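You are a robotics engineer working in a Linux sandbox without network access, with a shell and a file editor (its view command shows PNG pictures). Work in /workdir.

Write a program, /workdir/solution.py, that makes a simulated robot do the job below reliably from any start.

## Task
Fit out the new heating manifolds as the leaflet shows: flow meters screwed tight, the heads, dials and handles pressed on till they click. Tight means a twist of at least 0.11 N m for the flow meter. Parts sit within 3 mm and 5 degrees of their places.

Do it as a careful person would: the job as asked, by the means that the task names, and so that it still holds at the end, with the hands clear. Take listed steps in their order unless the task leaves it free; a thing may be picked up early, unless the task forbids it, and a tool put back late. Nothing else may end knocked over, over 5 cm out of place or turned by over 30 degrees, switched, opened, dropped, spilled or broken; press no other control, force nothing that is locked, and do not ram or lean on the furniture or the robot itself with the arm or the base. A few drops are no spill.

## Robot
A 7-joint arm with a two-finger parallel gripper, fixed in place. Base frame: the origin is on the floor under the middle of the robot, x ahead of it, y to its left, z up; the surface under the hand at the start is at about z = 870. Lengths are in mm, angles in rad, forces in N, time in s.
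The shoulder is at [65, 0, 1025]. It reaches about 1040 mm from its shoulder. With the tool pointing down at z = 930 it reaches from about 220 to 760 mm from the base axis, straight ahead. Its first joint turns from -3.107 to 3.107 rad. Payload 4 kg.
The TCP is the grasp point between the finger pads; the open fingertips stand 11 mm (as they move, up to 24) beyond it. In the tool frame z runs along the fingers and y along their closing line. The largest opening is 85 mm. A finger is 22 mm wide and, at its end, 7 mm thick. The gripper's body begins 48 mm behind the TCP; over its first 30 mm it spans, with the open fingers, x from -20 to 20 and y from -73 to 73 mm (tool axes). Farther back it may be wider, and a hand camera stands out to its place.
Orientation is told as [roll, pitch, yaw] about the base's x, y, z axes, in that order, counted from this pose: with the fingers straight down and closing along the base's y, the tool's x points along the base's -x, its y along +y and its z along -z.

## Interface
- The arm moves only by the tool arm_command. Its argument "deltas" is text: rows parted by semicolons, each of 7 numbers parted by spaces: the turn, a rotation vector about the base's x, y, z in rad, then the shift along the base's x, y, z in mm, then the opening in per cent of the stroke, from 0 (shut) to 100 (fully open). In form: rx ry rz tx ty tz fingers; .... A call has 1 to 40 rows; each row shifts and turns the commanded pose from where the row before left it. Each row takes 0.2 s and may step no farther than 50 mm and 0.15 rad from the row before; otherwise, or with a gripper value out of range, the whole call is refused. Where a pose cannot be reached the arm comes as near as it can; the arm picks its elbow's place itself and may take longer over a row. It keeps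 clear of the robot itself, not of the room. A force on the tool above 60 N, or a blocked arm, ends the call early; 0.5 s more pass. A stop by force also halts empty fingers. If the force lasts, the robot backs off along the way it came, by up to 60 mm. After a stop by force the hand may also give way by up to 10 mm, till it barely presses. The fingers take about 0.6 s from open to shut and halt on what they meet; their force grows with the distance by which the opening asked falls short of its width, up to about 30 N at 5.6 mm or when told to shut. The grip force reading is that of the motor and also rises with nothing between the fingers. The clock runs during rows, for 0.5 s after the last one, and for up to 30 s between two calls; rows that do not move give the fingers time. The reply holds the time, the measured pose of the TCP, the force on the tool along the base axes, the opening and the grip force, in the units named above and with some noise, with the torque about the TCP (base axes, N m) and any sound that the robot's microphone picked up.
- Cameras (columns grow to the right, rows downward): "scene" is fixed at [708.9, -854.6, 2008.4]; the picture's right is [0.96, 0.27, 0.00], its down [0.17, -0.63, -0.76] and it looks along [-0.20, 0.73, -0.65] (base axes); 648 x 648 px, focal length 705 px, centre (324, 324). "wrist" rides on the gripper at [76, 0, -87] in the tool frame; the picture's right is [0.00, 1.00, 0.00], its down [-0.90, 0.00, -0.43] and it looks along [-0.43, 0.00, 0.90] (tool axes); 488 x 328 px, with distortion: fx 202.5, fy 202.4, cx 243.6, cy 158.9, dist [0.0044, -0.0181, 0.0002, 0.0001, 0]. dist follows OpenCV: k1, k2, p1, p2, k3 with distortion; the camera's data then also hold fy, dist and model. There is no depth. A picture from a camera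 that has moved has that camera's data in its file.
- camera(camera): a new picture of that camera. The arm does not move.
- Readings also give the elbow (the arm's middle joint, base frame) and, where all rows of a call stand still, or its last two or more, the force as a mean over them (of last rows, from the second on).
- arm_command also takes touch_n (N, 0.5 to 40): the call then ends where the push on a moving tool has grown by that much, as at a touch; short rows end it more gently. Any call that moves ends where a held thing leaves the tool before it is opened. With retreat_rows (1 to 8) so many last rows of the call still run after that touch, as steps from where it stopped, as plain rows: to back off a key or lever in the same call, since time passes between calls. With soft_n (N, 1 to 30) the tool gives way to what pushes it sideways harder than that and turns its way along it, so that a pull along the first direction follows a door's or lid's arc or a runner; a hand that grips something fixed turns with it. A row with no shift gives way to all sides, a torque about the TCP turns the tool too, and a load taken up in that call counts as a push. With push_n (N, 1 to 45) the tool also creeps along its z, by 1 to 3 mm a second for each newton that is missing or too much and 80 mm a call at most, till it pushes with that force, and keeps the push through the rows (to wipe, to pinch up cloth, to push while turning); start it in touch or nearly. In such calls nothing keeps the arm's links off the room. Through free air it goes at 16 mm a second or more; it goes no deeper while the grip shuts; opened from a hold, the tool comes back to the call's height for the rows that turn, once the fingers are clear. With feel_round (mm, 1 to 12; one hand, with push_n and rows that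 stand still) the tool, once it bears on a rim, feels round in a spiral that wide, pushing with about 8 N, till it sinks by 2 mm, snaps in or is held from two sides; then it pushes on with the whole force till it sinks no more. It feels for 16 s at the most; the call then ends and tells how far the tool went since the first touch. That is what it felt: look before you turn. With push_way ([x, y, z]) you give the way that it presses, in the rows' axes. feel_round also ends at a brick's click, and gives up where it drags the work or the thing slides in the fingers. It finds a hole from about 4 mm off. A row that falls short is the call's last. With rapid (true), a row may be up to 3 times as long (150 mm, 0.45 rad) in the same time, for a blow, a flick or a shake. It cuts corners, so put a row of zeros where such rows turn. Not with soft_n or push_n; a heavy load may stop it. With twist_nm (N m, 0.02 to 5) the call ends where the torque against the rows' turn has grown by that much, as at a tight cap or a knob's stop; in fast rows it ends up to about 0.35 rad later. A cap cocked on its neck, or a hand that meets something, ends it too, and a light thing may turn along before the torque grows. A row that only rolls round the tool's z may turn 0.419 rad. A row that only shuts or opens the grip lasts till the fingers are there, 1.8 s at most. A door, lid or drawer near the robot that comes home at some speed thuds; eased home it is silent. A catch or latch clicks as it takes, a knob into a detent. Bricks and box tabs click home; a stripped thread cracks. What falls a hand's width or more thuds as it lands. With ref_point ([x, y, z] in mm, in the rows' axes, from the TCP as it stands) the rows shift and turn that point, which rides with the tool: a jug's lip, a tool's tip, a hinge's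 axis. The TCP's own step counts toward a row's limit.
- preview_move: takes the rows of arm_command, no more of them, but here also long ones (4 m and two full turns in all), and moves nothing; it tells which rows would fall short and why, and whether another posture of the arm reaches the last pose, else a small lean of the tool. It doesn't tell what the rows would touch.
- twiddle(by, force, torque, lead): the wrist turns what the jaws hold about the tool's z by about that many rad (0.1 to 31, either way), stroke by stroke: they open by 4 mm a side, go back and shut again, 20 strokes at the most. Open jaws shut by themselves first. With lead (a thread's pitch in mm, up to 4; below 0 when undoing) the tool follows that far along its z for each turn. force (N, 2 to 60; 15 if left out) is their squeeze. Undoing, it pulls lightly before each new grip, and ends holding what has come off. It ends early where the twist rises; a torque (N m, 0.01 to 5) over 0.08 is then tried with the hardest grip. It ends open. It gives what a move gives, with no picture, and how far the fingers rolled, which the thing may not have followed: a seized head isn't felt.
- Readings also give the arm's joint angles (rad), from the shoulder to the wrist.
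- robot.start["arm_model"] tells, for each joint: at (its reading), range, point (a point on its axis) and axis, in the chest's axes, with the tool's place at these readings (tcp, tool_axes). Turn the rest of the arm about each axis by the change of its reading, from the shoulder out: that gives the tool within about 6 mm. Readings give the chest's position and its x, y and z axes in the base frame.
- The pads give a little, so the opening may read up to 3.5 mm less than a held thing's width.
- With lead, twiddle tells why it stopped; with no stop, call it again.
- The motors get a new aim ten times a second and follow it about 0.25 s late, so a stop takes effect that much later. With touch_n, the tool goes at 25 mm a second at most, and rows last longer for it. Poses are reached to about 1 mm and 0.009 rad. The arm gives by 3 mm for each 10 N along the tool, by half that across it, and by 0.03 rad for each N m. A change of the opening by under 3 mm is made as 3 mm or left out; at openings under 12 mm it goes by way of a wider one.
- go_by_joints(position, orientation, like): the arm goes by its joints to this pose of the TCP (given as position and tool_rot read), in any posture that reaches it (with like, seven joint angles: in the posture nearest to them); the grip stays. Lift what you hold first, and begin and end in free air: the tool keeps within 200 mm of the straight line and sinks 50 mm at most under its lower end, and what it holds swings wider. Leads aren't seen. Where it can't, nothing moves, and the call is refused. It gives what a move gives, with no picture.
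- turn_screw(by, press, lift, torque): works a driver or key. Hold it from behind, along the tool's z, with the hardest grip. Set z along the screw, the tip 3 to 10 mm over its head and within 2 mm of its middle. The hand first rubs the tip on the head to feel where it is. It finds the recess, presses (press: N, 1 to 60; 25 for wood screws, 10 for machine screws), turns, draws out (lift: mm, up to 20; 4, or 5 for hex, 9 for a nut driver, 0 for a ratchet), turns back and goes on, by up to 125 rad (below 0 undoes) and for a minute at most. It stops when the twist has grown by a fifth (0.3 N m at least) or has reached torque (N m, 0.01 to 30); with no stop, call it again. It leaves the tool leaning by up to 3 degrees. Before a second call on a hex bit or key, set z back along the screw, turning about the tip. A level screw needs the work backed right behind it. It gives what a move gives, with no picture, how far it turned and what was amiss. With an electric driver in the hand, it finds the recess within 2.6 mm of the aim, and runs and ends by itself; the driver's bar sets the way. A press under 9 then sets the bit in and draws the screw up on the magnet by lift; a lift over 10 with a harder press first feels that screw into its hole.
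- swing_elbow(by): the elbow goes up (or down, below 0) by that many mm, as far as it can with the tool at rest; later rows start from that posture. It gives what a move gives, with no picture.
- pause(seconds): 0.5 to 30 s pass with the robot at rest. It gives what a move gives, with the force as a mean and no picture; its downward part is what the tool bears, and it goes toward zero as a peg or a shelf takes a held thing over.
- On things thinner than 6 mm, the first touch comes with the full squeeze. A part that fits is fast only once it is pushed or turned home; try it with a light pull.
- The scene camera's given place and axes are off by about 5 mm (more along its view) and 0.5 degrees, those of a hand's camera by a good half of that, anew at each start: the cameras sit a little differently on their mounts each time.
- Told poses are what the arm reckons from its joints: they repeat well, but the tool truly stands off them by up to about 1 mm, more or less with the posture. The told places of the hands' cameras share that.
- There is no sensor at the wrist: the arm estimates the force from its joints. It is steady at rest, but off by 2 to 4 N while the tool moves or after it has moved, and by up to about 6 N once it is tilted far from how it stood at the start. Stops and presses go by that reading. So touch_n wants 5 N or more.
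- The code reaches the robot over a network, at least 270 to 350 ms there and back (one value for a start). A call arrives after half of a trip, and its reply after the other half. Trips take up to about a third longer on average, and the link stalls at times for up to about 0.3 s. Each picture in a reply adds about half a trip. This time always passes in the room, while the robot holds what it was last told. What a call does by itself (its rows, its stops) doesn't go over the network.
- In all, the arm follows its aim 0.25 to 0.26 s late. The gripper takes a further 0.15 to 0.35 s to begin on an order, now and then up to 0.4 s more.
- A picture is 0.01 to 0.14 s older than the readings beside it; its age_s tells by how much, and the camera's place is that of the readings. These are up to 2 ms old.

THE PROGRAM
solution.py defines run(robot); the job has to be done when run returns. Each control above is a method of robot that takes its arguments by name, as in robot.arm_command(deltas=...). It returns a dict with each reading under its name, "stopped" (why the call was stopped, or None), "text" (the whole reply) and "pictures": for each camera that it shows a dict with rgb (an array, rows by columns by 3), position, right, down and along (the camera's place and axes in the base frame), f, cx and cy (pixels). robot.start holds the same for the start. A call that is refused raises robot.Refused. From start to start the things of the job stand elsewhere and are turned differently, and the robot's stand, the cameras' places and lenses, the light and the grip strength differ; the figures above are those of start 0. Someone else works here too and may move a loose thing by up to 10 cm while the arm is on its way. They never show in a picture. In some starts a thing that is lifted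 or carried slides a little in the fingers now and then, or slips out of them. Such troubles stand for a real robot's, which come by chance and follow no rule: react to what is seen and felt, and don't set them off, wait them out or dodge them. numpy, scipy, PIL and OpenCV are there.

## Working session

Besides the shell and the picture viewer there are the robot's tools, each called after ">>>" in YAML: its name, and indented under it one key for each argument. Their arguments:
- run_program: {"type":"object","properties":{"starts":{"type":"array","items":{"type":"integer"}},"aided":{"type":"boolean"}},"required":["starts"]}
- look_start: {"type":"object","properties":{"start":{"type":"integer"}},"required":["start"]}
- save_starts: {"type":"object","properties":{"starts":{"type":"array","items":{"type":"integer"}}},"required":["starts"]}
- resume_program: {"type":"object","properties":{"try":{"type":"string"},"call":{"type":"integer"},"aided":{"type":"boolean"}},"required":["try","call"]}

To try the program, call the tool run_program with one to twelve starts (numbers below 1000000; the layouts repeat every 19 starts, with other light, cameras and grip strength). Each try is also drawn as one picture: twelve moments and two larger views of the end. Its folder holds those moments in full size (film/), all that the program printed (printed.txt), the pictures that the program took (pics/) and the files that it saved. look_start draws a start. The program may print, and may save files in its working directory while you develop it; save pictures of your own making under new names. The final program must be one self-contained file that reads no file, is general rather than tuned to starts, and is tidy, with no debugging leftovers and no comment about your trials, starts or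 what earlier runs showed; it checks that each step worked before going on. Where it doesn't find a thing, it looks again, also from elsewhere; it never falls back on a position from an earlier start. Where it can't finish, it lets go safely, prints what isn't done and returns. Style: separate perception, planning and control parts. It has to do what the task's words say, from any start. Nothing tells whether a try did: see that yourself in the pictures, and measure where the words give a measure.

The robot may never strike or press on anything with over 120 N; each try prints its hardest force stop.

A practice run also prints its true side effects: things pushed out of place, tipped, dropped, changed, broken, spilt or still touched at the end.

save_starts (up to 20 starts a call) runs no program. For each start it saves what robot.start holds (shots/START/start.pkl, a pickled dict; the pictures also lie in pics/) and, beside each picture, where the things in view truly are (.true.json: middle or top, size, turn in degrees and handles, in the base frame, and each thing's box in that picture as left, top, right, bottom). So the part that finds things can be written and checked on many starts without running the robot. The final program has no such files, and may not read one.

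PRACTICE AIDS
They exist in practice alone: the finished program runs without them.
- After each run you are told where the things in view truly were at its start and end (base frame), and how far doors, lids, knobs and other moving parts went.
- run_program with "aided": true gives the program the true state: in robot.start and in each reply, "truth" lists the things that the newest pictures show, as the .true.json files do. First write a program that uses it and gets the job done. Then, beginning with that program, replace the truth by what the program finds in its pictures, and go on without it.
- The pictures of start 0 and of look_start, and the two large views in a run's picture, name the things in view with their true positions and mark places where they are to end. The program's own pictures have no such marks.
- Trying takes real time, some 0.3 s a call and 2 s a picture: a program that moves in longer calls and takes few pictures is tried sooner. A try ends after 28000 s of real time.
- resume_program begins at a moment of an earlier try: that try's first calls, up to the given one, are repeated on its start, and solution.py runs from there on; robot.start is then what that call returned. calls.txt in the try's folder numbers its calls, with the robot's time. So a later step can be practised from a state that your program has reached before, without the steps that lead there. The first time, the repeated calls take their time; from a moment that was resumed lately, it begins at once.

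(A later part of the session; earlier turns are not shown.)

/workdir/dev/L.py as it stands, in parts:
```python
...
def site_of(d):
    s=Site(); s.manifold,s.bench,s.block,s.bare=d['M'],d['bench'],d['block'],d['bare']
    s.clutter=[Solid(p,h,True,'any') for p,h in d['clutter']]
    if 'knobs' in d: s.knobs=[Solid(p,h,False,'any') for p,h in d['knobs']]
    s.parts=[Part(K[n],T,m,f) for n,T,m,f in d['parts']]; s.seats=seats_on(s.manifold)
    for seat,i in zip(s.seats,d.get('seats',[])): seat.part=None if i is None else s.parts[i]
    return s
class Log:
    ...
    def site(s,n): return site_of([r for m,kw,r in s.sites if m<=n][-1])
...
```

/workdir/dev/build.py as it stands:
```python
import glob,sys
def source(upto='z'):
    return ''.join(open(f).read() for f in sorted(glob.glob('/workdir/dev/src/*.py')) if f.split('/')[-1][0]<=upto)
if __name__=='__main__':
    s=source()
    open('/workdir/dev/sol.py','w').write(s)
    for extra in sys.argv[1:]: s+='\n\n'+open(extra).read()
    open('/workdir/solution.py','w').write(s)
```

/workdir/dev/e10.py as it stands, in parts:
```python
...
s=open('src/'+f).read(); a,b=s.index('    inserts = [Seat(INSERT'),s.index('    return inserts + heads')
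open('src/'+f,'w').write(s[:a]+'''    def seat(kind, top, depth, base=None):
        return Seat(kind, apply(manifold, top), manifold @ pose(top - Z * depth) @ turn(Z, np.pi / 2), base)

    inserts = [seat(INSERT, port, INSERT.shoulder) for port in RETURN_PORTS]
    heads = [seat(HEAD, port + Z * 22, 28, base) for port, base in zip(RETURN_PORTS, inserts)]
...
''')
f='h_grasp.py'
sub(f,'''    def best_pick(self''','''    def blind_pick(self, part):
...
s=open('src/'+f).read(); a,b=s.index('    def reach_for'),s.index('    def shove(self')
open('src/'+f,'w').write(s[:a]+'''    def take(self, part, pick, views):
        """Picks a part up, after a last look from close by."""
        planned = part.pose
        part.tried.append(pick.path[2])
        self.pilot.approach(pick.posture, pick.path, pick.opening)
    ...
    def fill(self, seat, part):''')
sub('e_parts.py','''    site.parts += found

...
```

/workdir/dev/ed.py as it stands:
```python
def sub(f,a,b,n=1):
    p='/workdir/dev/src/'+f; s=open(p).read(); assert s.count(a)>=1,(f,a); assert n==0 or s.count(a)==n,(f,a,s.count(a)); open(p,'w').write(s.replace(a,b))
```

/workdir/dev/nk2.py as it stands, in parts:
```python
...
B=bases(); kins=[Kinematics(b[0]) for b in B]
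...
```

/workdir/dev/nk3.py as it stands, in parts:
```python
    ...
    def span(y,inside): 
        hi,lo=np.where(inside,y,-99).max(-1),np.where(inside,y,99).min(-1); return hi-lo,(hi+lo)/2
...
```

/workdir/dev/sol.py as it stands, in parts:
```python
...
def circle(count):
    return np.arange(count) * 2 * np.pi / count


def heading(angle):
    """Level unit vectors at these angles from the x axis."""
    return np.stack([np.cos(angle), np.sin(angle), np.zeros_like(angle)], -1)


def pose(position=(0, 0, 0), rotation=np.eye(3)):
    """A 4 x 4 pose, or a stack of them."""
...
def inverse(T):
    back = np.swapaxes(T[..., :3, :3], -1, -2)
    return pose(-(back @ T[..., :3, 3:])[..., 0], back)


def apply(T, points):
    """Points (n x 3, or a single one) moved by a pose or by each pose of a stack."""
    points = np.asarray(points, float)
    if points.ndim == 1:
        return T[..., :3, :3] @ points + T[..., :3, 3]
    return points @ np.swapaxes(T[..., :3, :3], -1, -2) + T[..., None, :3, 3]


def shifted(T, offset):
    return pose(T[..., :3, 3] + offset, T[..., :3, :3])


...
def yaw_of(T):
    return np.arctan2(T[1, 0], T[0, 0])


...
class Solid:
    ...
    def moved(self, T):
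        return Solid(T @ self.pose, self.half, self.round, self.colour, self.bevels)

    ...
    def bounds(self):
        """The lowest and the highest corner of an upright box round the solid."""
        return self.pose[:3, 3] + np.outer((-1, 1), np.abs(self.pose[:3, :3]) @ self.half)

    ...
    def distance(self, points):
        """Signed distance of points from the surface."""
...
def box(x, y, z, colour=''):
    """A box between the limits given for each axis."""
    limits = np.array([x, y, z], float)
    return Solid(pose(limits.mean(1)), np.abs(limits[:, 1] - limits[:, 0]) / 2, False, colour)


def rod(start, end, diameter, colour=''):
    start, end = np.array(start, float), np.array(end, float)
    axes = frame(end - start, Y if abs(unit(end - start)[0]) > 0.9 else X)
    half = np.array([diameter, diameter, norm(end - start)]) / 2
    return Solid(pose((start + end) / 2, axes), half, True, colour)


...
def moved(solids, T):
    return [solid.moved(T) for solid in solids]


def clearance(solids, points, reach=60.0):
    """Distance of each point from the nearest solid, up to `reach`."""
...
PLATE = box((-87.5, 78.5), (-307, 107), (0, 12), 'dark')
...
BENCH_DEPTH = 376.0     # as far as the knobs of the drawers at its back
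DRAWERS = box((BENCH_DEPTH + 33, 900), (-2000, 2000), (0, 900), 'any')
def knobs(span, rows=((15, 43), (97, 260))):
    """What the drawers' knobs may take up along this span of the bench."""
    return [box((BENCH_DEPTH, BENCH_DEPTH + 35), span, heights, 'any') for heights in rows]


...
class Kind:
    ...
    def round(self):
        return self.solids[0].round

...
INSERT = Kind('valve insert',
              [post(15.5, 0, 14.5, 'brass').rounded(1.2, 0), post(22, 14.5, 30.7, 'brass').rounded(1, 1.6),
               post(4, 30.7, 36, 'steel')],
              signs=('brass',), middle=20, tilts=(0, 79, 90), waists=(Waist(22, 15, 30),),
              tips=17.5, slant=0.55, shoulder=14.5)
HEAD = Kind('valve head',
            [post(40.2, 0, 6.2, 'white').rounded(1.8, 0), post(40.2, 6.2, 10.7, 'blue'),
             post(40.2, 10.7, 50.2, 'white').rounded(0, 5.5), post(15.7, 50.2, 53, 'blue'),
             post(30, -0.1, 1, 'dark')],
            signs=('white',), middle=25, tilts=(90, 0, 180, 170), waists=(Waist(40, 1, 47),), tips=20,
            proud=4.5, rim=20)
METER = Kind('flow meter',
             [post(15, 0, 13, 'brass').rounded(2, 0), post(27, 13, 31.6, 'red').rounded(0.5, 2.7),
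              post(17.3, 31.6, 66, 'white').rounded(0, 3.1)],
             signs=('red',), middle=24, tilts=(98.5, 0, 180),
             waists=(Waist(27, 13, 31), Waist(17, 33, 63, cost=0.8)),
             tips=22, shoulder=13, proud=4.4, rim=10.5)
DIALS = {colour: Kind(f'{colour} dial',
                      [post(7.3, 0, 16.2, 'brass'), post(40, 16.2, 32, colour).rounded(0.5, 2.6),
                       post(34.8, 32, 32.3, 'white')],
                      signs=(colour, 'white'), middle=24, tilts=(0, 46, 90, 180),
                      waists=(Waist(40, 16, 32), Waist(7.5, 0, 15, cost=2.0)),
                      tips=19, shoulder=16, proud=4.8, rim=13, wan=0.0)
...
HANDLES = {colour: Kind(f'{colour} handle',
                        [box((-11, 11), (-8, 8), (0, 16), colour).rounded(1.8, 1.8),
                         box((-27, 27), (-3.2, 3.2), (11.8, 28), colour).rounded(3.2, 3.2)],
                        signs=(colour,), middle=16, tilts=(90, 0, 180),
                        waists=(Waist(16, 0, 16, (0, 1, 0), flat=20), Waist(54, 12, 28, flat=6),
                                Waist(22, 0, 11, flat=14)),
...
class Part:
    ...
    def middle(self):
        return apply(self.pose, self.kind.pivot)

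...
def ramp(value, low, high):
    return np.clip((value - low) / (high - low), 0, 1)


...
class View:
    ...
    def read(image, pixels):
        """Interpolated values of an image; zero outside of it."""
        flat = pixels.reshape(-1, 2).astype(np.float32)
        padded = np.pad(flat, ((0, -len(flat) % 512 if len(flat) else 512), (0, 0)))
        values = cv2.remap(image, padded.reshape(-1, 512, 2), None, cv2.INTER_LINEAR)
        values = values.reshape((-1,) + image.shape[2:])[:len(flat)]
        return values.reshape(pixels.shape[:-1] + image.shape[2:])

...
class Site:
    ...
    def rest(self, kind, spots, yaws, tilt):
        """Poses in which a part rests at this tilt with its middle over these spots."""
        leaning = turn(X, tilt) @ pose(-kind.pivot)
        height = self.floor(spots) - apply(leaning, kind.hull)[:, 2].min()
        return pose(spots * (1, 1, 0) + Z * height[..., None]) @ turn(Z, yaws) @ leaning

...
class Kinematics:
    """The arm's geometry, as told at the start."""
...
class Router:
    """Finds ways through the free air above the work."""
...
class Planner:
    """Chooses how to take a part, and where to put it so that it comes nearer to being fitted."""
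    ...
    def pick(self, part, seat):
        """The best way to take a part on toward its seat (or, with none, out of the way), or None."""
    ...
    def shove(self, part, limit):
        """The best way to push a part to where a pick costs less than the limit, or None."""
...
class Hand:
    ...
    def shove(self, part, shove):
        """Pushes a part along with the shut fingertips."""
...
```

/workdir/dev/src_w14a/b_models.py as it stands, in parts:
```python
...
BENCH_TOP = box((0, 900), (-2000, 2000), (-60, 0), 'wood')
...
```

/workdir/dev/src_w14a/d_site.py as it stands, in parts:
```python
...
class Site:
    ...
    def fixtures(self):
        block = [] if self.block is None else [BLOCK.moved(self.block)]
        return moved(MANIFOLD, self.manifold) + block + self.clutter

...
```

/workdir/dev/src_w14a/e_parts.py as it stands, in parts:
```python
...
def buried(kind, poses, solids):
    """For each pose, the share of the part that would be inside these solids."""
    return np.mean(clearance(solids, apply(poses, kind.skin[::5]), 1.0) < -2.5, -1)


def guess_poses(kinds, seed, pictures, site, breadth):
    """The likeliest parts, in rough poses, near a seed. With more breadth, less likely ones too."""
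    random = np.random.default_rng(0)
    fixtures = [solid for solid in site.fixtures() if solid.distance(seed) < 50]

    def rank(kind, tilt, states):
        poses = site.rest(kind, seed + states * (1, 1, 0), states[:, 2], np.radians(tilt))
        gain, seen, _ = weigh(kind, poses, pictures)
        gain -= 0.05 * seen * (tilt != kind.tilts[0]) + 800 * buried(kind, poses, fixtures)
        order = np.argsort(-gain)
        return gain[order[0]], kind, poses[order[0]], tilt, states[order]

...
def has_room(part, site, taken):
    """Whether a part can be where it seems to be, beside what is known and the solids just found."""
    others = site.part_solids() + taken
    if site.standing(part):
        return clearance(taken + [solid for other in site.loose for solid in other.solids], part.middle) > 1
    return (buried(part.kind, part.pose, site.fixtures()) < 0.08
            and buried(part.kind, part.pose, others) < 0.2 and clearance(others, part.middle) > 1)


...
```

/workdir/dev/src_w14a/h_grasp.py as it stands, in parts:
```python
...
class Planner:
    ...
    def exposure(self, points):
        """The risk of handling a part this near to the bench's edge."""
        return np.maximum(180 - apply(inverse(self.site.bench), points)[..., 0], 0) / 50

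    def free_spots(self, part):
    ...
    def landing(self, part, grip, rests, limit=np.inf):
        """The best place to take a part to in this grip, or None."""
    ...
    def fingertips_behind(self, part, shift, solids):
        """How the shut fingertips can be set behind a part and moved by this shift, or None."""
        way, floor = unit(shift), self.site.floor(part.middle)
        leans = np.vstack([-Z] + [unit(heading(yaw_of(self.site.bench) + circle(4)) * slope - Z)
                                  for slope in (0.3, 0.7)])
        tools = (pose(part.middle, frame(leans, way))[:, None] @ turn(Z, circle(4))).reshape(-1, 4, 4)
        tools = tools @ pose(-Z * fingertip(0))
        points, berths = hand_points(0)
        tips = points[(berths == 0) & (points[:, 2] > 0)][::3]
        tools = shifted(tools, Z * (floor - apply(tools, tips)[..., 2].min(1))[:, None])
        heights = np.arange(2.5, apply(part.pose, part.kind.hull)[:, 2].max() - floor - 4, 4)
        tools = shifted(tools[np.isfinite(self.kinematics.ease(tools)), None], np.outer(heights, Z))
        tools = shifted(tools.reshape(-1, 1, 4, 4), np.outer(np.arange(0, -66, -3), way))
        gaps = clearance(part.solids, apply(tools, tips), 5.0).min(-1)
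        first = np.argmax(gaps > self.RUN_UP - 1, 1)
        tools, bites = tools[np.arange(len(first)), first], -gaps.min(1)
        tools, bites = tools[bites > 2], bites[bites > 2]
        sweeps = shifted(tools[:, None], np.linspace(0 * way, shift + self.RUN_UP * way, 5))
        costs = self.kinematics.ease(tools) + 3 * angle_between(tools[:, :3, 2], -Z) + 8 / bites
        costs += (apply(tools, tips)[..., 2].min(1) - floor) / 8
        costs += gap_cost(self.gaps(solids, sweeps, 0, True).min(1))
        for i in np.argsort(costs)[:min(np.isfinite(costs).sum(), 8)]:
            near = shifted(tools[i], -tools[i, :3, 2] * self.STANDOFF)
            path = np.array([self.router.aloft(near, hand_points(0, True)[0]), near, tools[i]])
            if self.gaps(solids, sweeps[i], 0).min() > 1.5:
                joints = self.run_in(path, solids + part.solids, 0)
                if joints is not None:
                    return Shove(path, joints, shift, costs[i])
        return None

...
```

```bash
cd /workdir/dev; export OMP_NUM_THREADS=1; cat sl1.py; cat kn1.py; cat data.py | head -60; cat ed.py; cat x11.py; cat pk1.py
```

```text
import re,glob,numpy as np,sys
rows=[];runs=0
for d in sorted(glob.glob('/workdir/runs/02[2-9]_*')+glob.glob('/workdir/runs/0[3-9]*_*')):
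    try: lines=open(d+'/trace.txt').read().split('\n')
    except: continue
    if not any(' END ' in l for l in lines): continue
    runs+=1
    for i,l in enumerate(lines):
        if 'slipped out' not in l: continue
        plan=[x for x in lines[:i] if ' plan ' in x][-1]; kind=re.search(r'plan (\w* ?\w+)\[',plan).group(1)
        src=eval(re.search(r'(\[.*?\])',plan).group(1)); at=np.array(eval(re.search(r'at (\[.*?\])',l).group(1)))
        before=set(re.findall(kind+r'(\[[-\d,]*\])',' '.join(lines[max(0,i-400):i])))
        nxt=[x for x in lines[i+1:i+3] if 'ROUND' in x]
        c=[np.array(eval(p)) for p in re.findall(r'(\[[-\d,]*\]) t',nxt[0])] if nxt else []
        c=[p for p in c if all(np.linalg.norm(p-eval(b))>6 for b in before)] or c
        p=min(c,key=lambda p:np.linalg.norm((p-at)[:2])) if c and 'LOST' not in nxt[0] else None
        rows.append((kind.split()[-1],d[-12:],src,at.tolist(),None if p is None else p.tolist(),None if p is None else int(np.linalg.norm((p-at)[:2])),re.search(r'-> (\w+)',plan).group(1), 'take' if 'take' in l else ''))
print(runs,len(rows))
for r in sorted(rows): print(*[str(x).replace(' ','') for x in r])
from L import *
for f in sorted(glob.glob('setups/02*.pkl'))[::2]:
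    s,r,pics,c=pickle.load(open(f,'rb')); site=site_of(r); Mi=inverse(site.manifold)
    print(f[7:-4],apply(Mi,site.bench[:3,3]).round(1)[0],[(int(apply(Mi,k.pose[:3,3])[1]),int(2*k.half[1])) for k in site.knobs[::2]])
import pickle,glob,json,sys,numpy as np
sys.path.insert(0,'/workdir/dev')
from sol import *
from mont import mont
def log(s):
    d={0:'009'}.get(s,'010' if s<10 else '011')
    return pickle.load(open(f'/workdir/runs/{d}_start{s}/log.pkl','rb'))
def tool_of(r): return pose(r['position'],Rotation.from_euler('xyz',r['tool_rot']).as_matrix()@FINGERS_DOWN)
def views_of(L):
    out=[];op=85
    for name,kw,r in L:
        if isinstance(r,str): continue
        if 'grip_width' in r: op=min(85,max(0,r['grip_width'])); tool=tool_of(r)
        if name=='camera' and kw['camera']=='wrist': out.append(View(r['pictures']['wrist'],tool,op))
    return out
def survey(s):
    L=log(s); return View(L[0][2]['pictures']['scene']),views_of(L),L[0][2]
def truth(s):
    out={}
    for f in glob.glob(f'/workdir/shots/{s}/pics/*.true.json'):
        j=json.load(open(f))
        for t in (j if isinstance(j,list) else j['things']): out[str(t.get('name'))+str(t.get('centre'))]=t
    return list(out.values())
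def overlay(v,solids,at,h=40,s=5,extra=()):
    c=v.project(at); A=np.array([[s,0,s*(h-c[0])],[0,s,s*(h-c[1])]])
    im=cv2.warpAffine(np.ascontiguousarray(v.rgb[...,::-1]),A,(2*h*s,2*h*s),flags=cv2.INTER_CUBIC)
    im=np.uint8(np.clip(im*(150/max(np.percentile(im,90),60))*1.2,0,255))
    for ss,col in ((solids,(0,255,0)),(extra,(255,0,255))):
        if not ss: continue
        P,_,I=map(np.vstack,zip(*[x.edges(v.eye,1.5) for x in ss])); P=(P+I)[cast(ss,v.eye,unit(P-v.eye))[0]>norm(P-v.eye)-.3]
        for u in (v.project(P)-c+h)*s: cv2.circle(im,(int(round(u[0])),int(round(u[1]))),0,col,2)
    return im
def sub(f,a,b,n=1):
    p='/workdir/dev/src/'+f; s=open(p).read(); assert s.count(a)>=1,(f,a); assert n==0 or s.count(a)==n,(f,a,s.count(a)); open(p,'w').write(s.replace(a,b))
from L import *
# crops round a point (M frame) in the pictures between two calls
L=Log(sys.argv[1]); a,b=eval(sys.argv[2]); h=int(sys.argv[4]) if len(sys.argv)>4 else 50; ims=[]
M=L.sites[0][2]['M']; at=apply(M,eval(sys.argv[3])); s=max(1,180//h)
for n in [k for k in L.pics if a<=k<=b]:
    v=L.view(n); px=v.project(at)
    if not(10<px[0]<478 and 10<px[1]<318) or v.scale(at)<float(os.environ.get('MINS',0.6)) or v.read(v.open_sight,px[None])[0]<1: continue
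    later=[r for m,kw,r in L.sites if m>=n]; site=site_of(later[0] if later else L.sites[-1][2])
    im=overlay(v,[x for p in site.loose if norm(p.middle-at)<70 for x in p.solids] if os.environ.get('OV','1')=='1' else [],at,h,s); cv2.putText(im,str(n),(5,22),0,0.7,(0,255,255),2); ims.append(im)
print(len(ims)); ims=[ims[int(i)] for i in np.linspace(0,len(ims)-1,min(len(ims),int(os.environ.get('N',12))))]
while len(ims)%4: ims.append(ims[0]*0)
cv2.imwrite('/workdir/dev/a.png',np.vstack([np.hstack(ims[i:i+4]) for i in range(0,len(ims),4)]))
from L import *
L=Log(sys.argv[1]); kin=Kinematics(L.start)
for n,kw,r in L.sites:
    if kw['tag']!='pick' or n not in eval(sys.argv[2]): continue
    site=site_of(r); part=site.parts[kw['part']]; seat=None if kw['seat'] is None else site.seats[kw['seat']]
    pl=Planner(kin,site,Router(kin,site)); t=time.time(); k=pl.pick(part,seat); Mi=inverse(site.manifold)
    print(n,part.kind.name,apply(Mi,part.middle).round(),(Mi@part.pose)[:3,2].round(2),k and 'c%.1f w%.0f/%d sl%.0f z%s out%s -> %s'%(k.cost,k.grip.width,k.opening,np.degrees(k.grip.slant),(Mi@k.path[2])[:3,2].round(2),(Mi[:3,:3]@k.way_out).round(2),k.landing.manner),'%.1fs'%(time.time()-t))
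```

```bash
cd /workdir/dev; export OMP_NUM_THREADS=1; python sl1.py > sl.txt; head -1 sl.txt; python - <<'E'
import re,numpy as np
rows=[l.split() for l in open('sl.txt')][1:]
from collections import defaultdict
d=defaultdict(list)
for r in rows:
    d[r[0]].append((r[5],r[3],r[4]))
for k,v in d.items():
    print(k,len(v),sorted([int(x[0]) for x in v if x[0]!='None']),[x for x in v if x[0]=='None'])
    print('   x end',sorted([eval(x[2])[0] for x in v if x[2]!='None']))
E
python kn1.py | head -8
```

```text
62 101
dial 2 [17] [('None', '[-42,0,136]', 'None')]
   x end [-28]
handle 21 [1, 3, 5, 6, 7, 12, 26, 28, 30, 30, 34, 35, 36, 38, 47, 57, 59, 62, 65, 80, 102] []
   x end [-3, -3, 26, 28, 68, 71, 76, 84, 84, 94, 109, 113, 116, 123, 138, 146, 163, 174, 198, 216, 240]
head 32 [5, 10, 14, 16, 29, 34, 34, 57, 58, 61, 67, 94, 96, 102, 134, 140, 144, 162, 165, 223, 240, 244, 248] [('None', '[55,-312,190]', 'None'), ('None', '[83,-471,89]', 'None'), ('None', '[76,-574,70]', 'None'), ('None', '[-66,-567,135]', 'None'), ('None', '[72,-396,82]', 'None'), ('None', '[129,-353,87]', 'None'), ('None', '[138,-213,88]', 'None'), ('None', '[160,-162,88]', 'None'), ('None', '[173,-451,81]', 'None')]
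   x end [-88, -67, -28, -24, 5, 23, 49, 53, 99, 108, 111, 123, 150, 159, 159, 161, 166, 182, 183, 189, 197, 205, 223]
insert 18 [3, 4, 7, 11, 11, 15, 17, 25, 26, 29, 43, 47, 50, 73, 92, 94] [('None', '[184,69,90]', 'None'), ('None', '[115,33,87]', 'None')]
   x end [-100, -44, 105, 107, 123, 124, 128, 128, 128, 148, 164, 170, 174, 185, 225, 226]
meter 28 [4, 6, 17, 18, 18, 20, 22, 23, 23, 27, 28, 28, 30, 35, 35, 36, 37, 47, 50, 61, 72, 75, 95, 98, 101, 102, 110, 130] []
   x end [-39, -12, -11, -10, -8, 0, 8, 100, 106, 109, 114, 116, 119, 148, 148, 151, 154, 161, 164, 171, 173, 175, 175, 181, 186, 212, 218, 228]
020_19 -131.6 [(-803, 180), (-659, 32), (-534, 38), (-437, 36), (-399, 26), (-341, 36), (-243, 36), (-120, 34), (-23, 36), (71, 36), (169, 34), (244, 52)]
020_28 -132.0 [(-783, 178), (-577, 30), (-402, 36), (-265, 34), (-127, 34), (7, 32), (184, 34), (319, 36), (452, 38), (593, 32), (700, 54)]
020_34 -130.0 [(-781, 182), (-578, 32), (-458, 20), (-402, 40), (-266, 36), (-128, 36), (7, 32), (183, 32), (322, 38), (455, 32), (593, 36), (683, 88)]
020_36 -130.0 [(-671, 204), (-478, 34), (-302, 34), (-166, 34), (-29, 36), (107, 34), (282, 32), (420, 36), (553, 34), (692, 36), (799, 54)]
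021_38 -130.1 [(-803, 180), (-658, 34), (-574, 22), (-534, 36), (-437, 34), (-340, 34), (-243, 34), (-119, 34), (-22, 36), (69, 42), (170, 34), (244, 56)]
021_42 -130.0 [(-781, 184), (-580, 34), (-403, 40), (-266, 34), (-128, 38), (6, 32), (183, 34), (320, 36), (455, 34), (593, 34), (681, 90)]
021_50 -130.1 [(-886, 172), (-678, 32), (-503, 38), (-365, 34), (-228, 36), (-91, 34), (84, 34), (221, 36), (363, 44), (494, 34)]
021_54 -131.9 [(-833, 178), (-628, 32), (-452, 40), (-315, 34), (-177, 34), (-40, 32), (135, 32), (271, 36), (406, 30), (545, 36), (637, 80)]
```

```bash
cd /workdir/dev; grep "^head" sl.txt; grep -h -A3 "ROUND valve head LOST" ../runs/02[2-8]*/trace.txt | grep "SEARCH\|ROUND" | cut -c1-200; grep -l "ROUND valve head LOST" ../runs/02[2-8]*/trace.txt; grep "END" ../runs/02[0-9]*/trace.txt | grep -v "\[\]"
```

```text
head /024_start76 [161,-199,24] [150,-201,195] [150,-449,19] 248 fit0 
head /024_start81 [120,-421,25] [55,-312,190] None None fit0 
head /024_start81 [163,-120,20] [162,-130,134] [189,-78,20] 58 flat0 
head /024_start81 [167,-123,20] [109,-101,236] [166,-99,27] 57 flat90 
head /024_start81 [189,-78,20] [184,-87,60] [205,-60,20] 34 flat0 take
head /024_start90 [-92,-352,19] [-72,-706,134] [-67,-703,24] 5 flat0 
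head /024_start90 [-63,-702,24] [81,-315,185] [197,-526,19] 240 fit0 
head /025_start81 [242,-463,20] [176,-469,89] [99,-259,20] 223 flat0 
head /026_start10 [-56,-461,18] [83,-471,89] None None flat0 
head /026_start10 [83,-567,18] [76,-574,70] None None flat0 take
head /029_start13 [160,-360,24] [150,-247,86] [183,-237,19] 34 fit0 
head /029_start15 [159,-79,24] [107,-172,146] [111,-105,27] 67 fit0 
head 024_start126 [-61,-560,24] [-4,-471,164] [-24,-413,19] 61 fit0 
head 024_start126 [174,-212,19] [-66,-567,135] None None flat0 
head 025_start126 [-55,-583,19] [45,-647,71] [23,-508,19] 140 flat0 
head 025_start126 [57,-639,19] [56,-631,64] [53,-647,19] 16 flat0 take
head 025_start134 [39,-421,19] [63,-414,83] [123,-489,19] 96 flat0 
head 025_start134 [63,-407,19] [72,-396,82] None None flat0 
head 025_start141 [147,-199,19] [156,-233,79] [182,-220,19] 29 flat90 
head 025_start142 [17,-416,20] [94,-426,97] [5,-393,20] 94 flat0 
head 028_start210 [16,-332,24] [134,-200,88] [223,-150,20] 102 flat90 
head 028_start210 [63,-408,20] [73,-404,81] [-28,-301,62] 144 flat0 
head 028_start211 [59,-540,24] [118,-186,89] [108,-183,19] 10 fit0 
head 028_start211 [97,-409,19] [76,-426,93] [-88,-407,19] 165 flat0 
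head 028_start212 [-17,-479,19] [43,-479,89] [159,-410,19] 134 flat0 
head 030_start226 [165,-237,21] [166,-236,81] [161,-250,21] 14 flat90 take
head 030_start229 [159,-196,24] [132,-120,86] [159,-280,19] 162 fit0 
head s/026_start2 [59,-419,25] [129,-353,87] None None fit0 
head s/026_start2 [161,-261,25] [138,-213,88] None None fit0 
head s/026_start7 [159,-162,25] [160,-162,88] None None fit0 
head s/029_start5 [172,-412,27] [168,-420,82] [49,-206,110] 244 flat90 take
head s/029_start5 [243,-463,19] [173,-451,81] None None flat0 
458 952s   ROUND valve head LOST 
492 1026s SEARCH valve head 
527 1101s SEARCH valve head 
566 1178s SEARCH valve head 
466 986s   ROUND valve head LOST 
500 1058s SEARCH valve head 
534 1133s SEARCH valve head 
573 1210s SEARCH valve head 
62 148s   ROUND valve head LOST head[63,-407,20] t90 m0.88; head[-25,-481,19] t90 m0.80; head[-81,-382,19] t90 m0.48; head[-59,-579,19] t90 m0.92
323 704s   ROUND valve head LOST head[-81,-382,19] t90 m0.48; head[-64,-296,41] t170 m0.48; head[-24,-481,19] t90 m0.74
385 832s   ROUND valve head LOST head[-81,-382,19] t90 m0.48; head[-74,-20,32] t90 m0.38
399 865s   ROUND valve head LOST head[-81,-382,19] t90 m0.48; head[-59,-339,19] t90 m0.88
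457 1022s   ROUND valve head LOST head[-60,-578,20] t90 m0.91; head[-24,-479,20] t90 m0.83; head[63,-406,20] t90 m0.89; head[5,46,32] t90 m0.36; head[42,-85,94] t8 m0.45
507 1154s   ROUND valve head LOST head[-24,-479,20] t90 m0.83; head[63,-406,20] t90 m0.89; head[5,46,32] t90 m0.36; head[156,-28,28] t180 m0.76; head[42,-85,93] t9 m0.45
557 1289s   ROUND valve head LOST head[5,46,32] t90 m0.36; head[156,-28,28] t180 m0.76; head[-23,-480,20] t90 m0.84; head[13,-98,41] t168 m0.37; head[145,40,20] t90 m0.88
654 1530s   ROUND valve head LOST head[156,-28,28] t180 m0.76; head[-23,-480,20] t90 m0.84; head[13,-98,41] t168 m0.37; head[139,60,25] t0 m0.93
687 1608s   ROUND valve head LOST head[156,-28,28] t180 m0.76; head[-23,-480,20] t90 m0.84; head[13,-98,41] t168 m0.37; head[104,-106,25] t0 m0.85; head[-2,-66,32] t90 m0.42
712 1664s   ROUND valve head LOST head[156,-28,28] t180 m0.76; head[-23,-480,20] t90 m0.84; head[-2,-66,32] t90 m0.42; head[-2,-99,32] t90 m0.56; head[42,-134,100] t4 m0.85
735 1711s   ROUND valve head LOST head[156,-28,28] t180 m0.76; head[-23,-480,20] t90 m0.84; head[-2,-66,32] t90 m0.42; head[-2,-99,32] t90 m0.56; head[42,-138,99] t13 m0.78
1974 4686s   ROUND valve head LOST head[-2,-66,32] t90 m0.42; head[147,420,20] t90 m0.56; head[1,-37,42] t90 m0.57; head[-69,-162,40] t180 m0.37; head[159,-20,20] t90 m0.70
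426 938s   ROUND valve head LOST head[-53,-461,18] t90 m0.70; head[81,-567,18] t90 m0.72; head[136,-154,18] t90 m0.57; head[36,-88,98] t18 m0.63
449 985s   ROUND valve head LOST head[-53,-461,18] t90 m0.70; head[136,-154,18] t90 m0.57; head[36,-88,98] t18 m0.63; head[102,-541,18] t90 m0.89
538 1188s   ROUND valve head LOST head[-53,-461,18] t90 m0.70; head[108,-155,18] t90 m0.87; head[36,-88,96] t19 m0.61
553 1227s   ROUND valve head  head[-53,-461,18] t90 m0.70; head[105,-153,18] t90 m0.77; head[35,-87,98] t19 m0.74; head[223,86,18] t90 m0.94
649 1466s   ROUND valve head LOST head[-53,-461,18] t90 m0.70; head[105,-153,18] t90 m0.77; head[164,430,18] t90 m0.47
676 1528s   ROUND valve head LOST head[105,-153,18] t90 m0.77; head[164,430,18] t90 m0.47; head[-23,-506,18] t90 m0.89
327 763s   ROUND valve head LOST head[-72,-552,20] t90 m0.84; head[3,-511,20] t90 m0.85; head[98,-409,20] t90 m0.77
376 871s   ROUND valve head LOST head[98,-409,20] t90 m0.77; head[-72,-552,20] t90 m0.79; head[119,59,20] t90 m0.89
474 1082s   ROUND valve head LOST head[98,-409,20] t90 m0.77; head[101,-193,25] t0 m0.67
501 1144s   ROUND valve head LOST head[98,-409,20] t90 m0.77; head[115,-144,25] t0 m0.80
529 1210s   ROUND valve head LOST head[98,-409,20] t90 m0.77; head[160,-266,20] t90 m0.80
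603 1374s   ROUND valve head LOST head[136,-233,25] t0 m0.95; head[98,-410,20] t90 m0.74
645 1467s   ROUND valve head LOST head[98,-410,20] t90 m0.74; head[42,-133,98] t0 m0.77
687 1554s   ROUND valve head LOST head[98,-410,20] t90 m0.74; head[42,-133,99] t3 m0.80
764 1720s   ROUND valve head LOST head[88,-400,20] t90 m0.76
1748 4046s   ROUND valve head LOST head[22,449,20] t90 m0.61; head[183,429,20] t90 m0.53
1763 4088s   ROUND valve head LOST head[183,429,20] t90 m0.53
1779 4130s   ROUND valve head LOST 
1815 4208s SEARCH valve head 
1853 4287s SEARCH valve head 
1890 4360s SEARCH valve head head[-4,-121,41] t170 m0.43
1921 4426s   ROUND valve head LOST 
609 1344s   ROUND valve head LOST head[-6,-607,20] t90 m0.84; head[4,461,20] t90 m0.38; head[106,-242,25] t0 m0.61
628 1384s   ROUND valve head LOST head[4,461,20] t90 m0.38; head[106,-242,25] t0 m0.61; head[69,-571,20] t90 m0.74; head[-51,-299,32] t90 m0.38
447 1025s   ROUND valve head LOST head[197,-432,20] t90 m0.86; head[-77,-496,20] t90 m0.89; head[23,-534,20] t90 m0.87; head[46,-85,100] t5 m0.48
660 1536s   ROUND valve head LOST head[226,-390,20] t90 m0.94; head[102,-218,25] t0 m0.45
748 1709s   ROUND valve head LOST head[-80,-601,20] t90 m0.84; head[-99,-425,20] t90 m0.56; head[44,-129,98] t4 m0.48
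777 1809s   ROUND valve head LOST head[-80,-601,20] t90 m0.84; head[-99,-425,20] t90 m0.56
849 1972s   ROUND valve head LOST head[-99,-425,20] t90 m0.56; head[163,-162,25] t0 m0.90
931 2155s   ROUND valve head LOST head[2,-220,32] t90 m0.45; head[42,-184,100] t4 m0.79
971 2243s   ROUND valve head LOST head[2,-220,32] t90 m0.45
994 2305s   ROUND valve head LOST head[3,34,32] t90 m0.44
1012 2344s   ROUND valve head LOST head[-2,-426,27] t180 m1.00; head[64,-366,25] t0 m0.42
1030 2385s   ROUND valve head LOST head[-2,-182,32] t90 m0.36; head[91,-93,20] t90 m0.82
1049 2423s   ROUND valve head LOST head[-2,-182,32] t90 m0.36; head[0,-287,37] t0 m0.41
1067 2467s   ROUND valve head LOST head[-2,-182,32] t90 m0.36; head[40,-189,98] t13 m0.48
1103 2546s SEARCH valve head head[39,-191,97] t20 m0.88
1983 4801s   ROUND valve head LOST head[2,-189,40] t180 m0.51; head[0,-220,32] t90 m0.42
2017 4873s SEARCH valve head head[-1,-193,32] t90 m0.53
2036 4912s   ROUND valve head LOST head[1,44,32] t90 m0.53
2057 4954s   ROUND valve head LOST head[24,-302,19] t90 m0.44
2074 4990s   ROUND valve head LOST 
2108 5058s SEARCH valve head 
2142 5126s SEARCH valve head 
538 1250s   ROUND valve head LOST head[135,-512,20] t90 m0.81; head[18,-476,20] t90 m0.78; head[24,-568,20] t90 m0.85; head[184,425,20] t90 m0.56; head[43,-87,91] t7 m0.49
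582 1358s   ROUND valve head LOST head[135,-512,20] t90 m0.81; head[18,-476,20] t90 m0.78; head[184,425,20] t90 m0.56; head[121,-129,25] t0 m0.81; head[43,-87,92] t14 m0.56
529 1230s   ROUND valve head LOST head[209,-494,20] t90 m0.92; head[218,-235,20] t90 m0.79; head[182,427,20] t90 m0.38; head[17,-417,20] t90 m0.88
../runs/024_start126/trace.txt
../runs/024_start81/trace.txt
../runs/025_start134/trace.txt
../runs/026_start1/trace.txt
../runs/026_start10/trace.txt
../runs/026_start2/trace.txt
../runs/026_start3/trace.txt
../runs/026_start6/trace.txt
../runs/026_start7/trace.txt
../runs/026_start8/trace.txt
../runs/026_start9/trace.txt
../runs/021_start38/trace.txt:2121 4965s END cpu 443 ['valve insert', 'valve head']
../runs/021_start52/trace.txt:971 2212s END cpu 180 ['flow meter']
../runs/022_start57/trace.txt:134 319s END cpu 29 ['valve insert', 'valve insert', 'valve insert', 'valve insert', 'valve head', 'valve head', 'valve head', 'valve head', 'flow meter', 'flow meter', 'flow meter', 'flow meter', 'blue dial', 'red dial', 'blue handle', 'red handle']
../runs/022_start62/trace.txt:106 233s END cpu 21 ['valve insert', 'valve insert', 'valve insert', 'valve insert', 'valve head', 'valve head', 'valve head', 'valve head', 'flow meter', 'flow meter', 'flow meter', 'flow meter', 'blue dial', 'red dial', 'blue handle', 'red handle']
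../runs/022_start69/trace.txt:224 535s END cpu 84 ['valve insert', 'valve insert', 'valve insert', 'valve insert', 'valve head', 'valve head', 'valve head', 'valve head', 'flow meter', 'flow meter', 'flow meter', 'flow meter', 'blue dial', 'red dial', 'blue handle', 'red handle']
../runs/022_start71/trace.txt:147 326s END cpu 21 ['valve insert', 'valve insert', 'valve insert', 'valve insert', 'valve head', 'valve head', 'valve head', 'valve head', 'flow meter', 'flow meter', 'flow meter', 'flow meter', 'blue dial', 'red dial', 'blue handle', 'red handle']
../runs/022_start74/trace.txt:165 376s END cpu 30 ['valve insert', 'valve insert', 'valve insert', 'valve insert', 'valve head', 'valve head', 'valve head', 'valve head', 'flow meter', 'flow meter', 'flow meter', 'flow meter', 'blue dial', 'red dial', 'blue handle', 'red handle']
../runs/022_start88/trace.txt:170 389s END cpu 43 ['valve insert', 'valve insert', 'valve insert', 'valve insert', 'valve head', 'valve head', 'valve head', 'valve head', 'flow meter', 'flow meter', 'flow meter', 'flow meter', 'blue dial', 'red dial', 'blue handle', 'red handle']
../runs/024_start126/trace.txt:1212 2911s END cpu 148 ['valve head']
../runs/024_start81/trace.txt:1346 3195s END cpu 155 ['valve head']
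../runs/025_start81/trace.txt:1360 3173s END cpu 168 ['red dial']
../runs/026_start1/trace.txt:2172 5229s END cpu 463 ['valve insert', 'valve head', 'red handle']
../runs/026_start10/trace.txt:1855 4496s END cpu 527 ['valve insert', 'valve insert', 'valve head', 'valve head', 'red handle']
../runs/026_start2/trace.txt:1962 4600s END cpu 374 ['valve head']
../runs/026_start3/trace.txt:1951 4429s END cpu 278 ['flow meter', 'red handle']
../runs/026_start6/trace.txt:1753 4320s END cpu 555 ['valve insert', 'valve head', 'blue dial', 'red handle']
../runs/026_start7/trace.txt:2219 5299s END cpu 903 ['valve head', 'flow meter']
../runs/026_start8/trace.txt:1631 4011s END cpu 379 ['valve insert', 'valve head', 'flow meter']
../runs/026_start9/trace.txt:1751 4238s END cpu 386 ['valve insert', 'valve head', 'flow meter']
../runs/027_start202/trace.txt:2029 4790s END cpu 213 ['flow meter']
../runs/029_start15/trace.txt:2488 5660s END cpu 589 ['valve insert', 'valve head', 'flow meter', 'red handle']
../runs/029_start16/trace.txt:2026 4958s END cpu 363 ['red handle']
```

```bash
cd /workdir/dev; export OMP_NUM_THREADS=1; cat > wl1.py <<'E'
from nk2 import *
import sys
def true_knobs(site):
    out=[]
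    for k in site.knobs:
        c=apply(inverse(site.bench),k.pose[:3,3])
        if c[2]<60 and c[0]<BENCH_DEPTH+20 and 28<2*k.half[1]<46 and abs(c[1])<560: out.append(c[1])
    return out
def wcase(i):
    rng=np.random.default_rng(i); kin=kins[i%len(B)]; d=B[i%len(B)][1]; site=site_of(d); site.parts=[]
    Bi=inverse(site.bench); spans=[(apply(Bi,p[:3,3])[1]-h[1],apply(Bi,p[:3,3])[1]+h[1]) for p,h in d['knobs'][::2]]
    site.knobs=[s for sp in spans for s in knobs(sp)]
    ys=[np.mean(s) for s in spans if 28<s[1]-s[0]<46]
    kind=[INSERT,HEAD,METER,DIALS['red'],HANDLES['red']][(i//len(B))%5]
    n={INSERT:2,HEAD:6,METER:10}.get(kind,13)
    for seat in site.seats[:n]:
        p=Part(seat.kind,seat.pose,1,True); site.parts.append(p); seat.part=p
    real=[DRAWERS.moved(pose((1,0,0)))]+[s for y in ys for s in (rod((377,y,29),(390,y,29),26),rod((390,y,29),(410,y,29),10))]
    real=moved(real,site.bench)
    y=rng.uniform(-450,450); tilt=np.radians(rng.choice({INSERT:[79,90],HEAD:[90],METER:[98.5]}.get(kind,[t for t in kind.tilts])))
    yaw=yaw_of(site.bench)+(rng.choice([0,np.pi])+rng.normal()*0.25 if kind in (INSERT,HEAD) and rng.uniform()<0.7 else rng.uniform(0,6.28))
    Ts=site.rest(kind,apply(site.bench,np.array([[x,y,0] for x in np.arange(330,410,1.0)])),np.full(80,yaw),tilt)
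    g=clearance(real,apply(Ts,kind.fine_skin)).min(1); j=np.argmax(g<0.3)-1-int(rng.choice([0,0,3,8]))
    part=Part(kind,Ts[j],0.9); site.parts.append(part)
    seat=next(s for s in site.seats if s.kind is part.kind and s.part is None) if kind.name[:3]!='red' else [s for s in site.seats if s.kind is kind][0]
    dy=min([y-k for k in ys],key=abs)
    return Planner(kin,site,Router(kin,site)),part,seat,'%s x%.0f y%.0f dk%.0f ax%s'%(kind.name.split()[-1],apply(inverse(site.manifold),part.middle)[0],apply(inverse(site.manifold),part.middle)[1],dy,(Bi@part.pose)[:3,2].round(1).tolist())
if __name__=='__main__':
    t=time.time(); res=defaultdict(list)
    for i in eval(sys.argv[1]):
        pl,part,seat,txt=wcase(i); k=pl.pick(part,seat); s=None
        if k is None or k.cost>20: s=pl.shove(part,k.cost-2 if k else np.inf)
        r='N' if k is None else '%.0f'%k.cost+('r%.0f'%k.grip.cost if k.grip.rough else '')
        if s:
            part.pose=shifted(part.pose,s.shift); k2=pl.pick(part,seat); r+='>S%s'%('N' if k2 is None else '%.0f'%k2.cost)
        res[part.kind.name].append(r)
        if r.endswith('N'): print(i,txt,r)
    for n,r in res.items(): print(n,sum(x.endswith('N') for x in r),'/',len(r),' '.join(r))
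    print(time.time()-t)
E
python build.py >/dev/null; (timeout 550 python wl1.py "range(40)" > wl_a.txt 2>&1 &) ; timeout 550 python wl1.py "range(40,80)" > wl_b.txt 2>&1; sleep 20; cat wl_a.txt wl_b.txt
```

```text
35 handle x253 y-246 dk-94 ax[-0.0, -0.0, -1.0] N
valve insert 0 / 8 16r0 21r3 20r2 15r1 14r0 16 15r0 15
valve head 0 / 8 16r0 17r3 13 15r0 15r0 14r0 7 12
flow meter 0 / 8 16 13 9 11 15 19r2 13 9
red dial 0 / 8 15r0 14 16 6 22 13 15 19r2
red handle 1 / 8 14r0 19r2 22r3 N 12 9 8 25r2>S15
49.92858123779297
75 handle x260 y-358 dk-206 ax[-0.9, 0.5, 0.0] N
valve insert 0 / 8 14r0 15r0 19r2 26r4 23r6 13 23r3 23r3
valve head 0 / 8 13 13 13 13 13 15r0 15r0 12
flow meter 0 / 8 16 15r0 8 8 13 9 9 14
red dial 0 / 8 14 14r0 15r0 35r2 19r2 17r0 16 17r0
red handle 1 / 8 12 14r0 17r3 N 22r4 11 16r2 15r0
50.38390803337097
```

```bash
cd /workdir/dev; export OMP_NUM_THREADS=1; grep -n "knobs\|BENCH_DEPTH\|DRAWERS" src/*.py | cut -c1-170; python - <<'E'
from wl1 import *
for i in (35,75):
    pl,part,seat,txt=wcase(i); print(txt, (inverse(pl.site.bench)@part.pose)[:3,:3].round(2).tolist(), [ (apply(inverse(pl.site.manifold),k.pose[:3,3]).round()[1],2*k.half[1]) for k in pl.site.knobs[::2] if abs(apply(inverse(pl.site.manifold),k.pose[:3,3])[1]-apply(inverse(pl.site.manifold),part.middle)[1])<200], part.middle.round())
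E
```

```text
src/b_models.py:49:BENCH_DEPTH = 376.0     # as far as the knobs of the drawers at its back
src/b_models.py:50:DRAWERS = box((BENCH_DEPTH + 33, 900), (-2000, 2000), (0, 900), 'any')
src/b_models.py:53:def knobs(span, rows=((15, 43), (97, 260))):
src/b_models.py:54:    """What the drawers' knobs may take up along this span of the bench."""
src/b_models.py:55:    return [box((BENCH_DEPTH, BENCH_DEPTH + 35), span, heights, 'any') for heights in rows]
src/d_site.py:147:def find_knobs(views, bench):
src/d_site.py:148:    """Solids for the knobs, which are rosier than the bench, and for the stretches not seen."""
src/d_site.py:150:    x, y = np.meshgrid(BENCH_DEPTH + np.array([3, 6, 9]), np.arange(-800, 801, cell))
src/d_site.py:155:    return [solid for span, in ndimage.find_objects(labels) for solid in knobs(y[span, 0][[0, -1]])]
src/d_site.py:160:    x, y = np.meshgrid(np.arange(0, BENCH_DEPTH + 20, cell), np.arange(-740, 741, cell))
src/d_site.py:195:        self.knobs, self.clutter = knobs((-2000, 2000)), []
src/d_site.py:237:        return moved([BENCH_TOP, DRAWERS] + self.knobs + knobs((-2000, 2000), [(260, 900)]), self.bench)
src/d_site.py:250:        """What a camera sees; the rows of knobs are mostly gaps, so they hide nothing."""
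src/d_site.py:251:        return moved([BENCH_TOP, DRAWERS], self.bench) + self.fixtures() + self.part_solids(without)
src/d_site.py:257:        return (moved([BENCH_TOP, box((BENCH_DEPTH, 900), (-2000, 2000), (0, 900)),
src/g_motion.py:167:        """These poses, drawn out from between the knobs."""
src/g_motion.py:169:        deep = apply(inverse(bench) @ tools, points)[..., 0].max(-1) + margin - BENCH_DEPTH
src/g_motion.py:173:        """The pose above this one, and out from between the knobs, from which the arm may swing."""
src/k_skills.py:66:        site.knobs, site.clutter = find_knobs(views, site.bench), find_clutter(views, site)
handle x253 y-246 dk-94 ax[-0.0, -0.0, -1.0] [[0.92, -0.4, -0.0], [-0.4, -0.92, -0.0], [0.0, 0.0, -1.0]] [] [ 399. -643.  882.]
handle x260 y-358 dk-206 ax[-0.9, 0.5, 0.0] [[-0.51, 0.0, -0.86], [-0.86, -0.0, 0.51], [0.0, 1.0, 0.0]] [] [ 325. -728.  878.]
```

```bash
cd /workdir/dev; export OMP_NUM_THREADS=1; python - <<'E'
s=open('wl1.py').read()
s=s.replace("spans=[(apply(Bi,p[:3,3])[1]-h[1],apply(Bi,p[:3,3])[1]+h[1]) for p,h in d['knobs'][::2]]","spans=[(p[1,3]-h[1],p[1,3]+h[1]) for p,h in d['knobs'][::2]]")
open('wl1.py','w').write(s)
E
(timeout 550 python wl1.py "range(60)" > wl_a.txt 2>&1 &) ; timeout 550 python wl1.py "range(60,120)" > wl_b.txt 2>&1; sleep 20; cat wl_a.txt wl_b.txt
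```

```text
valve insert 0 / 16 27r6 15r1 33r5 21r2 14r0 15r1 17r2 14r0 17r3 18r2 20r2 17r3 15 10 33r8 19r1
valve head 0 / 16 16r0 16 9 13 15r0 7 14r0 12 14r0 17r0 14 14 13 13 15 12
flow meter 0 / 12 13 13 10 10 15 9 13 10 16r2 15r0 9 8
red dial 0 / 8 19r0 19r0 17r1 7 8 13 15r0 17r1
red handle 0 / 8 14r0 8 14 15r0 15r0 8 34r15 16r0
50.06765127182007
flow meter 0 / 12 13 8 9 14 9 16 10 19r1 19r2 18r1 9 16
red dial 0 / 16 14 16 14r0 20r1 7 7 15 2 15r0 15r0 16r0 15r0 15 16r0 7 13
red handle 0 / 16 32r12 20r0 16r1 21r4 6 6 19r2 16r1 14r0 26r0 16r0 16 14r0 18r4 6 17r3
valve insert 0 / 8 19r1 17r1 19r2 26r5 6 16r2 32r6 15r0
valve head 0 / 8 7 6 15r0 6 13 20r1 14r0 14r0
53.53211784362793
```

```bash
cd /workdir/dev; export OMP_NUM_THREADS=1; python - <<'E'
from ed import sub
sub('b_models.py','''DRAWERS = box((BENCH_DEPTH + 33, 900), (-2000, 2000), (0, 900), 'any')


def knobs(span, rows=((15, 43), (97, 260))):
    """What the drawers' knobs may take up along this span of the bench."""
    return [box((BENCH_DEPTH, BENCH_DEPTH + 35), span, heights, 'any') for heights in rows]
''','''DRAWER_FRONTS = 409.0
DRAWERS = box((DRAWER_FRONTS, 900), (-2000, 2000), (0, 900), 'any')
HIGH_KNOBS = box((BENCH_DEPTH, DRAWER_FRONTS), (-2000, 2000), (260, 900), 'any')


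def knobs(span):
    """What the lower knobs may take up along a span of the bench: the lowest one, its neck, those above."""
    return [box((BENCH_DEPTH, BENCH_DEPTH + 15), span, (15, 43), 'any'),
            box((BENCH_DEPTH + 15, DRAWER_FRONTS), (span[0] + 9, span[1] - 9), (22, 36), 'any'),
            box((BENCH_DEPTH, DRAWER_FRONTS), span, (97, 260), 'any')]
''')
sub('d_site.py',"moved([BENCH_TOP, DRAWERS] + self.knobs + knobs((-2000, 2000), [(260, 900)]), self.bench)","moved([BENCH_TOP, DRAWERS, HIGH_KNOBS] + self.knobs, self.bench)")
sub('d_site.py',"np.arange(0, BENCH_DEPTH + 20, cell)","np.arange(0, DRAWER_FRONTS, cell)")
sub('e_parts.py',"return (buried(part.kind, part.pose, site.fixtures()) < 0.08","return (buried(part.kind, part.pose, site.fixtures() + [DRAWERS.moved(site.bench)]) < 0.08")
sub('e_parts.py',"fixtures = [solid for solid in site.fixtures() if solid.distance(seed) < 50]","fixtures = [solid for solid in site.fixtures() + [DRAWERS.moved(site.bench)] if solid.distance(seed) < 50]")
sub('h_grasp.py',"heading(yaw_of(self.site.bench) + circle(4)) * slope","heading(yaw_of(self.site.bench) + circle(8)) * slope")
E
python build.py; python - <<'E'
s=open('/workdir/dev/wl1.py').read()
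open('/workdir/dev/wl1.py','w').write(s)
E
(timeout 550 python wl1.py "range(60)" > wl_a.txt 2>&1 &) ; timeout 550 python wl1.py "range(60,120)" > wl_b.txt 2>&1; sleep 20; cat wl_a.txt wl_b.txt
```

```text
2 insert x264 y-315 dk-23 ax[0.5, -0.8, 0.2] N
valve insert 1 / 16 25r3 15r1 N 21r2 14r0 15r1 17r2 14r0 17r3 18r1 20r2 17r3 15 10 32r6 19r1
valve head 0 / 16 16r0 16 9 13 15r0 7 14r0 12 15r0 17r0 14 14 13 13 15 12
flow meter 0 / 12 13 13 10 10 15 9 13 10 17r2 15r0 9 8
red dial 0 / 8 19r0 19r0 17r1 7 8 13 15r0 17r1
red handle 0 / 8 14r0 8 14 15r0 15r0 8 31r12 16r0
70.23880648612976
flow meter 0 / 12 13 8 9 14 9 16 10 20r3 19r2 18r1 9 15
red dial 0 / 16 14 16 14r0 18r2 7 7 15 2 15r0 15r0 16r0 15r0 15 16r0 7 13
red handle 0 / 16 34r12 20r1 16r1 21r4 6 6 18r2 15r0 14r0 23r0 16r0 16 14r0 17r2 6 16r2
valve insert 0 / 8 20r2 17r1 19r2 28r5 6 16r2 26r7 15r1
valve head 0 / 8 7 6 15r0 6 13 20r1 14r0 14r0
76.04532194137573
```

```bash
cd /workdir/dev; export OMP_NUM_THREADS=1; cat > sp1.py <<'E'
from L import *
from collections import Counter
c=Counter(); t=time.time(); out=[]
for tag in sys.argv[1:]:
    L=Log(tag); kin=Kinematics(L.start); row=[]
    for n,kw,r in L.sites:
        if kw['tag']!='pick': continue
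        site=site_of(r); part=site.parts[kw['part']]; seat=None if kw['seat'] is None else site.seats[kw['seat']]
        if part.tilt<0.3 and seat is not None: continue
        k=Planner(kin,site,Router(kin,site)).pick(part,seat); Mi=inverse(site.manifold)
        row.append('%s:%s'%(part.kind.name.split()[-1][:3],k and '%s%s'%(k.landing.manner[0],str(apply(Mi,k.landing.pose[:3,3]).round().astype(int)[:2].tolist()).replace(' ',''))))
    print(tag,' '.join(row))
E
python sp1.py 30_222 30_224 30_228 30_229 > sp_a.txt; python - <<'E'
from ed import sub
sub('h_grasp.py','''        """The risk of handling a part this near to the bench's edge."""
        return np.maximum(180 - apply(inverse(self.site.bench), points)[..., 0], 0) / 50
''','''        """The risk that a part rolls off the bench from here. The plate and the block would stop it."""
        edge = apply(inverse(self.site.bench), points)[..., 0]
        x, y, _ = apply(inverse(self.site.manifold), points).T
        shelter = (x > PLATE.bounds[1, 0]) * ramp(np.abs(y), 330, 200)
        return 5 * np.exp(-edge / 150) * (1 - 0.8 * shelter)
''')
E
python build.py; python sp1.py 30_222 30_224 30_228 30_229 > sp_b.txt; paste -d'\n' sp_a.txt sp_b.txt
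```

```text
30_222 hea:f[159,-200] han:f[67,-406] dia:h[63,167] hea:f[159,-360] hea:f[159,-360] hea:f[159,-360] met:h[17,227] met:h[-75,167] met:h[-29,167] met:h[-29,167] han:f[59,-560] han:f[59,-420]
30_222 hea:f[159,-200] han:f[187,-66] dia:h[63,167] hea:f[159,-200] hea:f[159,-200] hea:f[159,-200] met:h[-29,167] met:h[-75,167] met:h[-29,167] met:h[-29,167] han:f[159,-200] han:f[159,-200]
30_224 hea:f[139,20] met:h[-29,227] hea:f[159,-140] hea:f[59,-420] hea:f[72,-398] hea:f[59,-420] met:h[63,227] met:f[175,68] met:f[159,4] met:h[63,227] met:h[63,227] dia:f[-42,0] han:f[59,-420] han:f[59,-420]
30_224 hea:f[139,20] met:h[-29,227] hea:f[159,-140] hea:f[159,-160] hea:f[159,-135] hea:f[159,-160] met:h[63,227] met:f[175,68] met:f[159,4] met:h[63,227] met:h[63,227] dia:f[-42,0] han:f[119,-420] han:f[159,-200]
30_228 met:f[173,-57] met:f[125,-235] ins:f[83,-361] ins:f[78,-380] hea:f[38,-400] hea:f[41,-438] hea:f[58,-420] hea:f[58,-420] hea:f[41,-438] hea:f[58,-420] met:h[63,227] met:f[75,-403] met:f[164,163] met:h[63,227] met:f[164,-137] met:h[63,227] met:h[63,227] met:h[63,227] han:f[70,-409] han:f[74,-416] han:f[58,-420] han:f[47,-431] han:f[70,-409] han:f[58,-420]
30_228 met:f[173,-57] met:f[125,-235] ins:f[133,279] ins:f[78,-380] hea:f[18,-480] hea:f[116,-442] hea:f[78,-440] hea:f[138,-400] hea:f[132,-424] hea:f[98,-420] met:h[63,227] met:f[164,-177] met:f[164,163] met:h[63,227] met:f[164,-137] met:h[63,227] met:h[63,227] met:h[63,227] han:f[114,-435] han:f[134,-416] han:f[158,-200] han:f[162,-185] han:f[162,-185] han:f[158,-200]
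30_229 hea:f[160,-200] dia:h[17,227] met:f[160,64] ins:f[160,-100] ins:h[-75,227] hea:f[160,-120] hea:f[60,-400] hea:f[40,-420] hea:f[40,-420] met:h[63,167] met:h[-75,227] met:h[-29,167] met:h[63,167] met:h[-29,167] han:f[40,-436] han:f[40,-420] han:f[52,-434] han:f[60,-420]
30_229 hea:f[160,-200] dia:h[17,227] met:f[160,64] ins:f[160,-100] ins:h[-75,227] hea:f[160,-120] hea:f[160,-120] hea:f[160,-120] hea:f[160,-140] met:h[63,167] met:h[-75,227] met:h[-29,167] met:h[63,167] met:h[-29,167] han:f[188,46] han:f[160,-120] han:f[188,46] han:f[160,-120]
```

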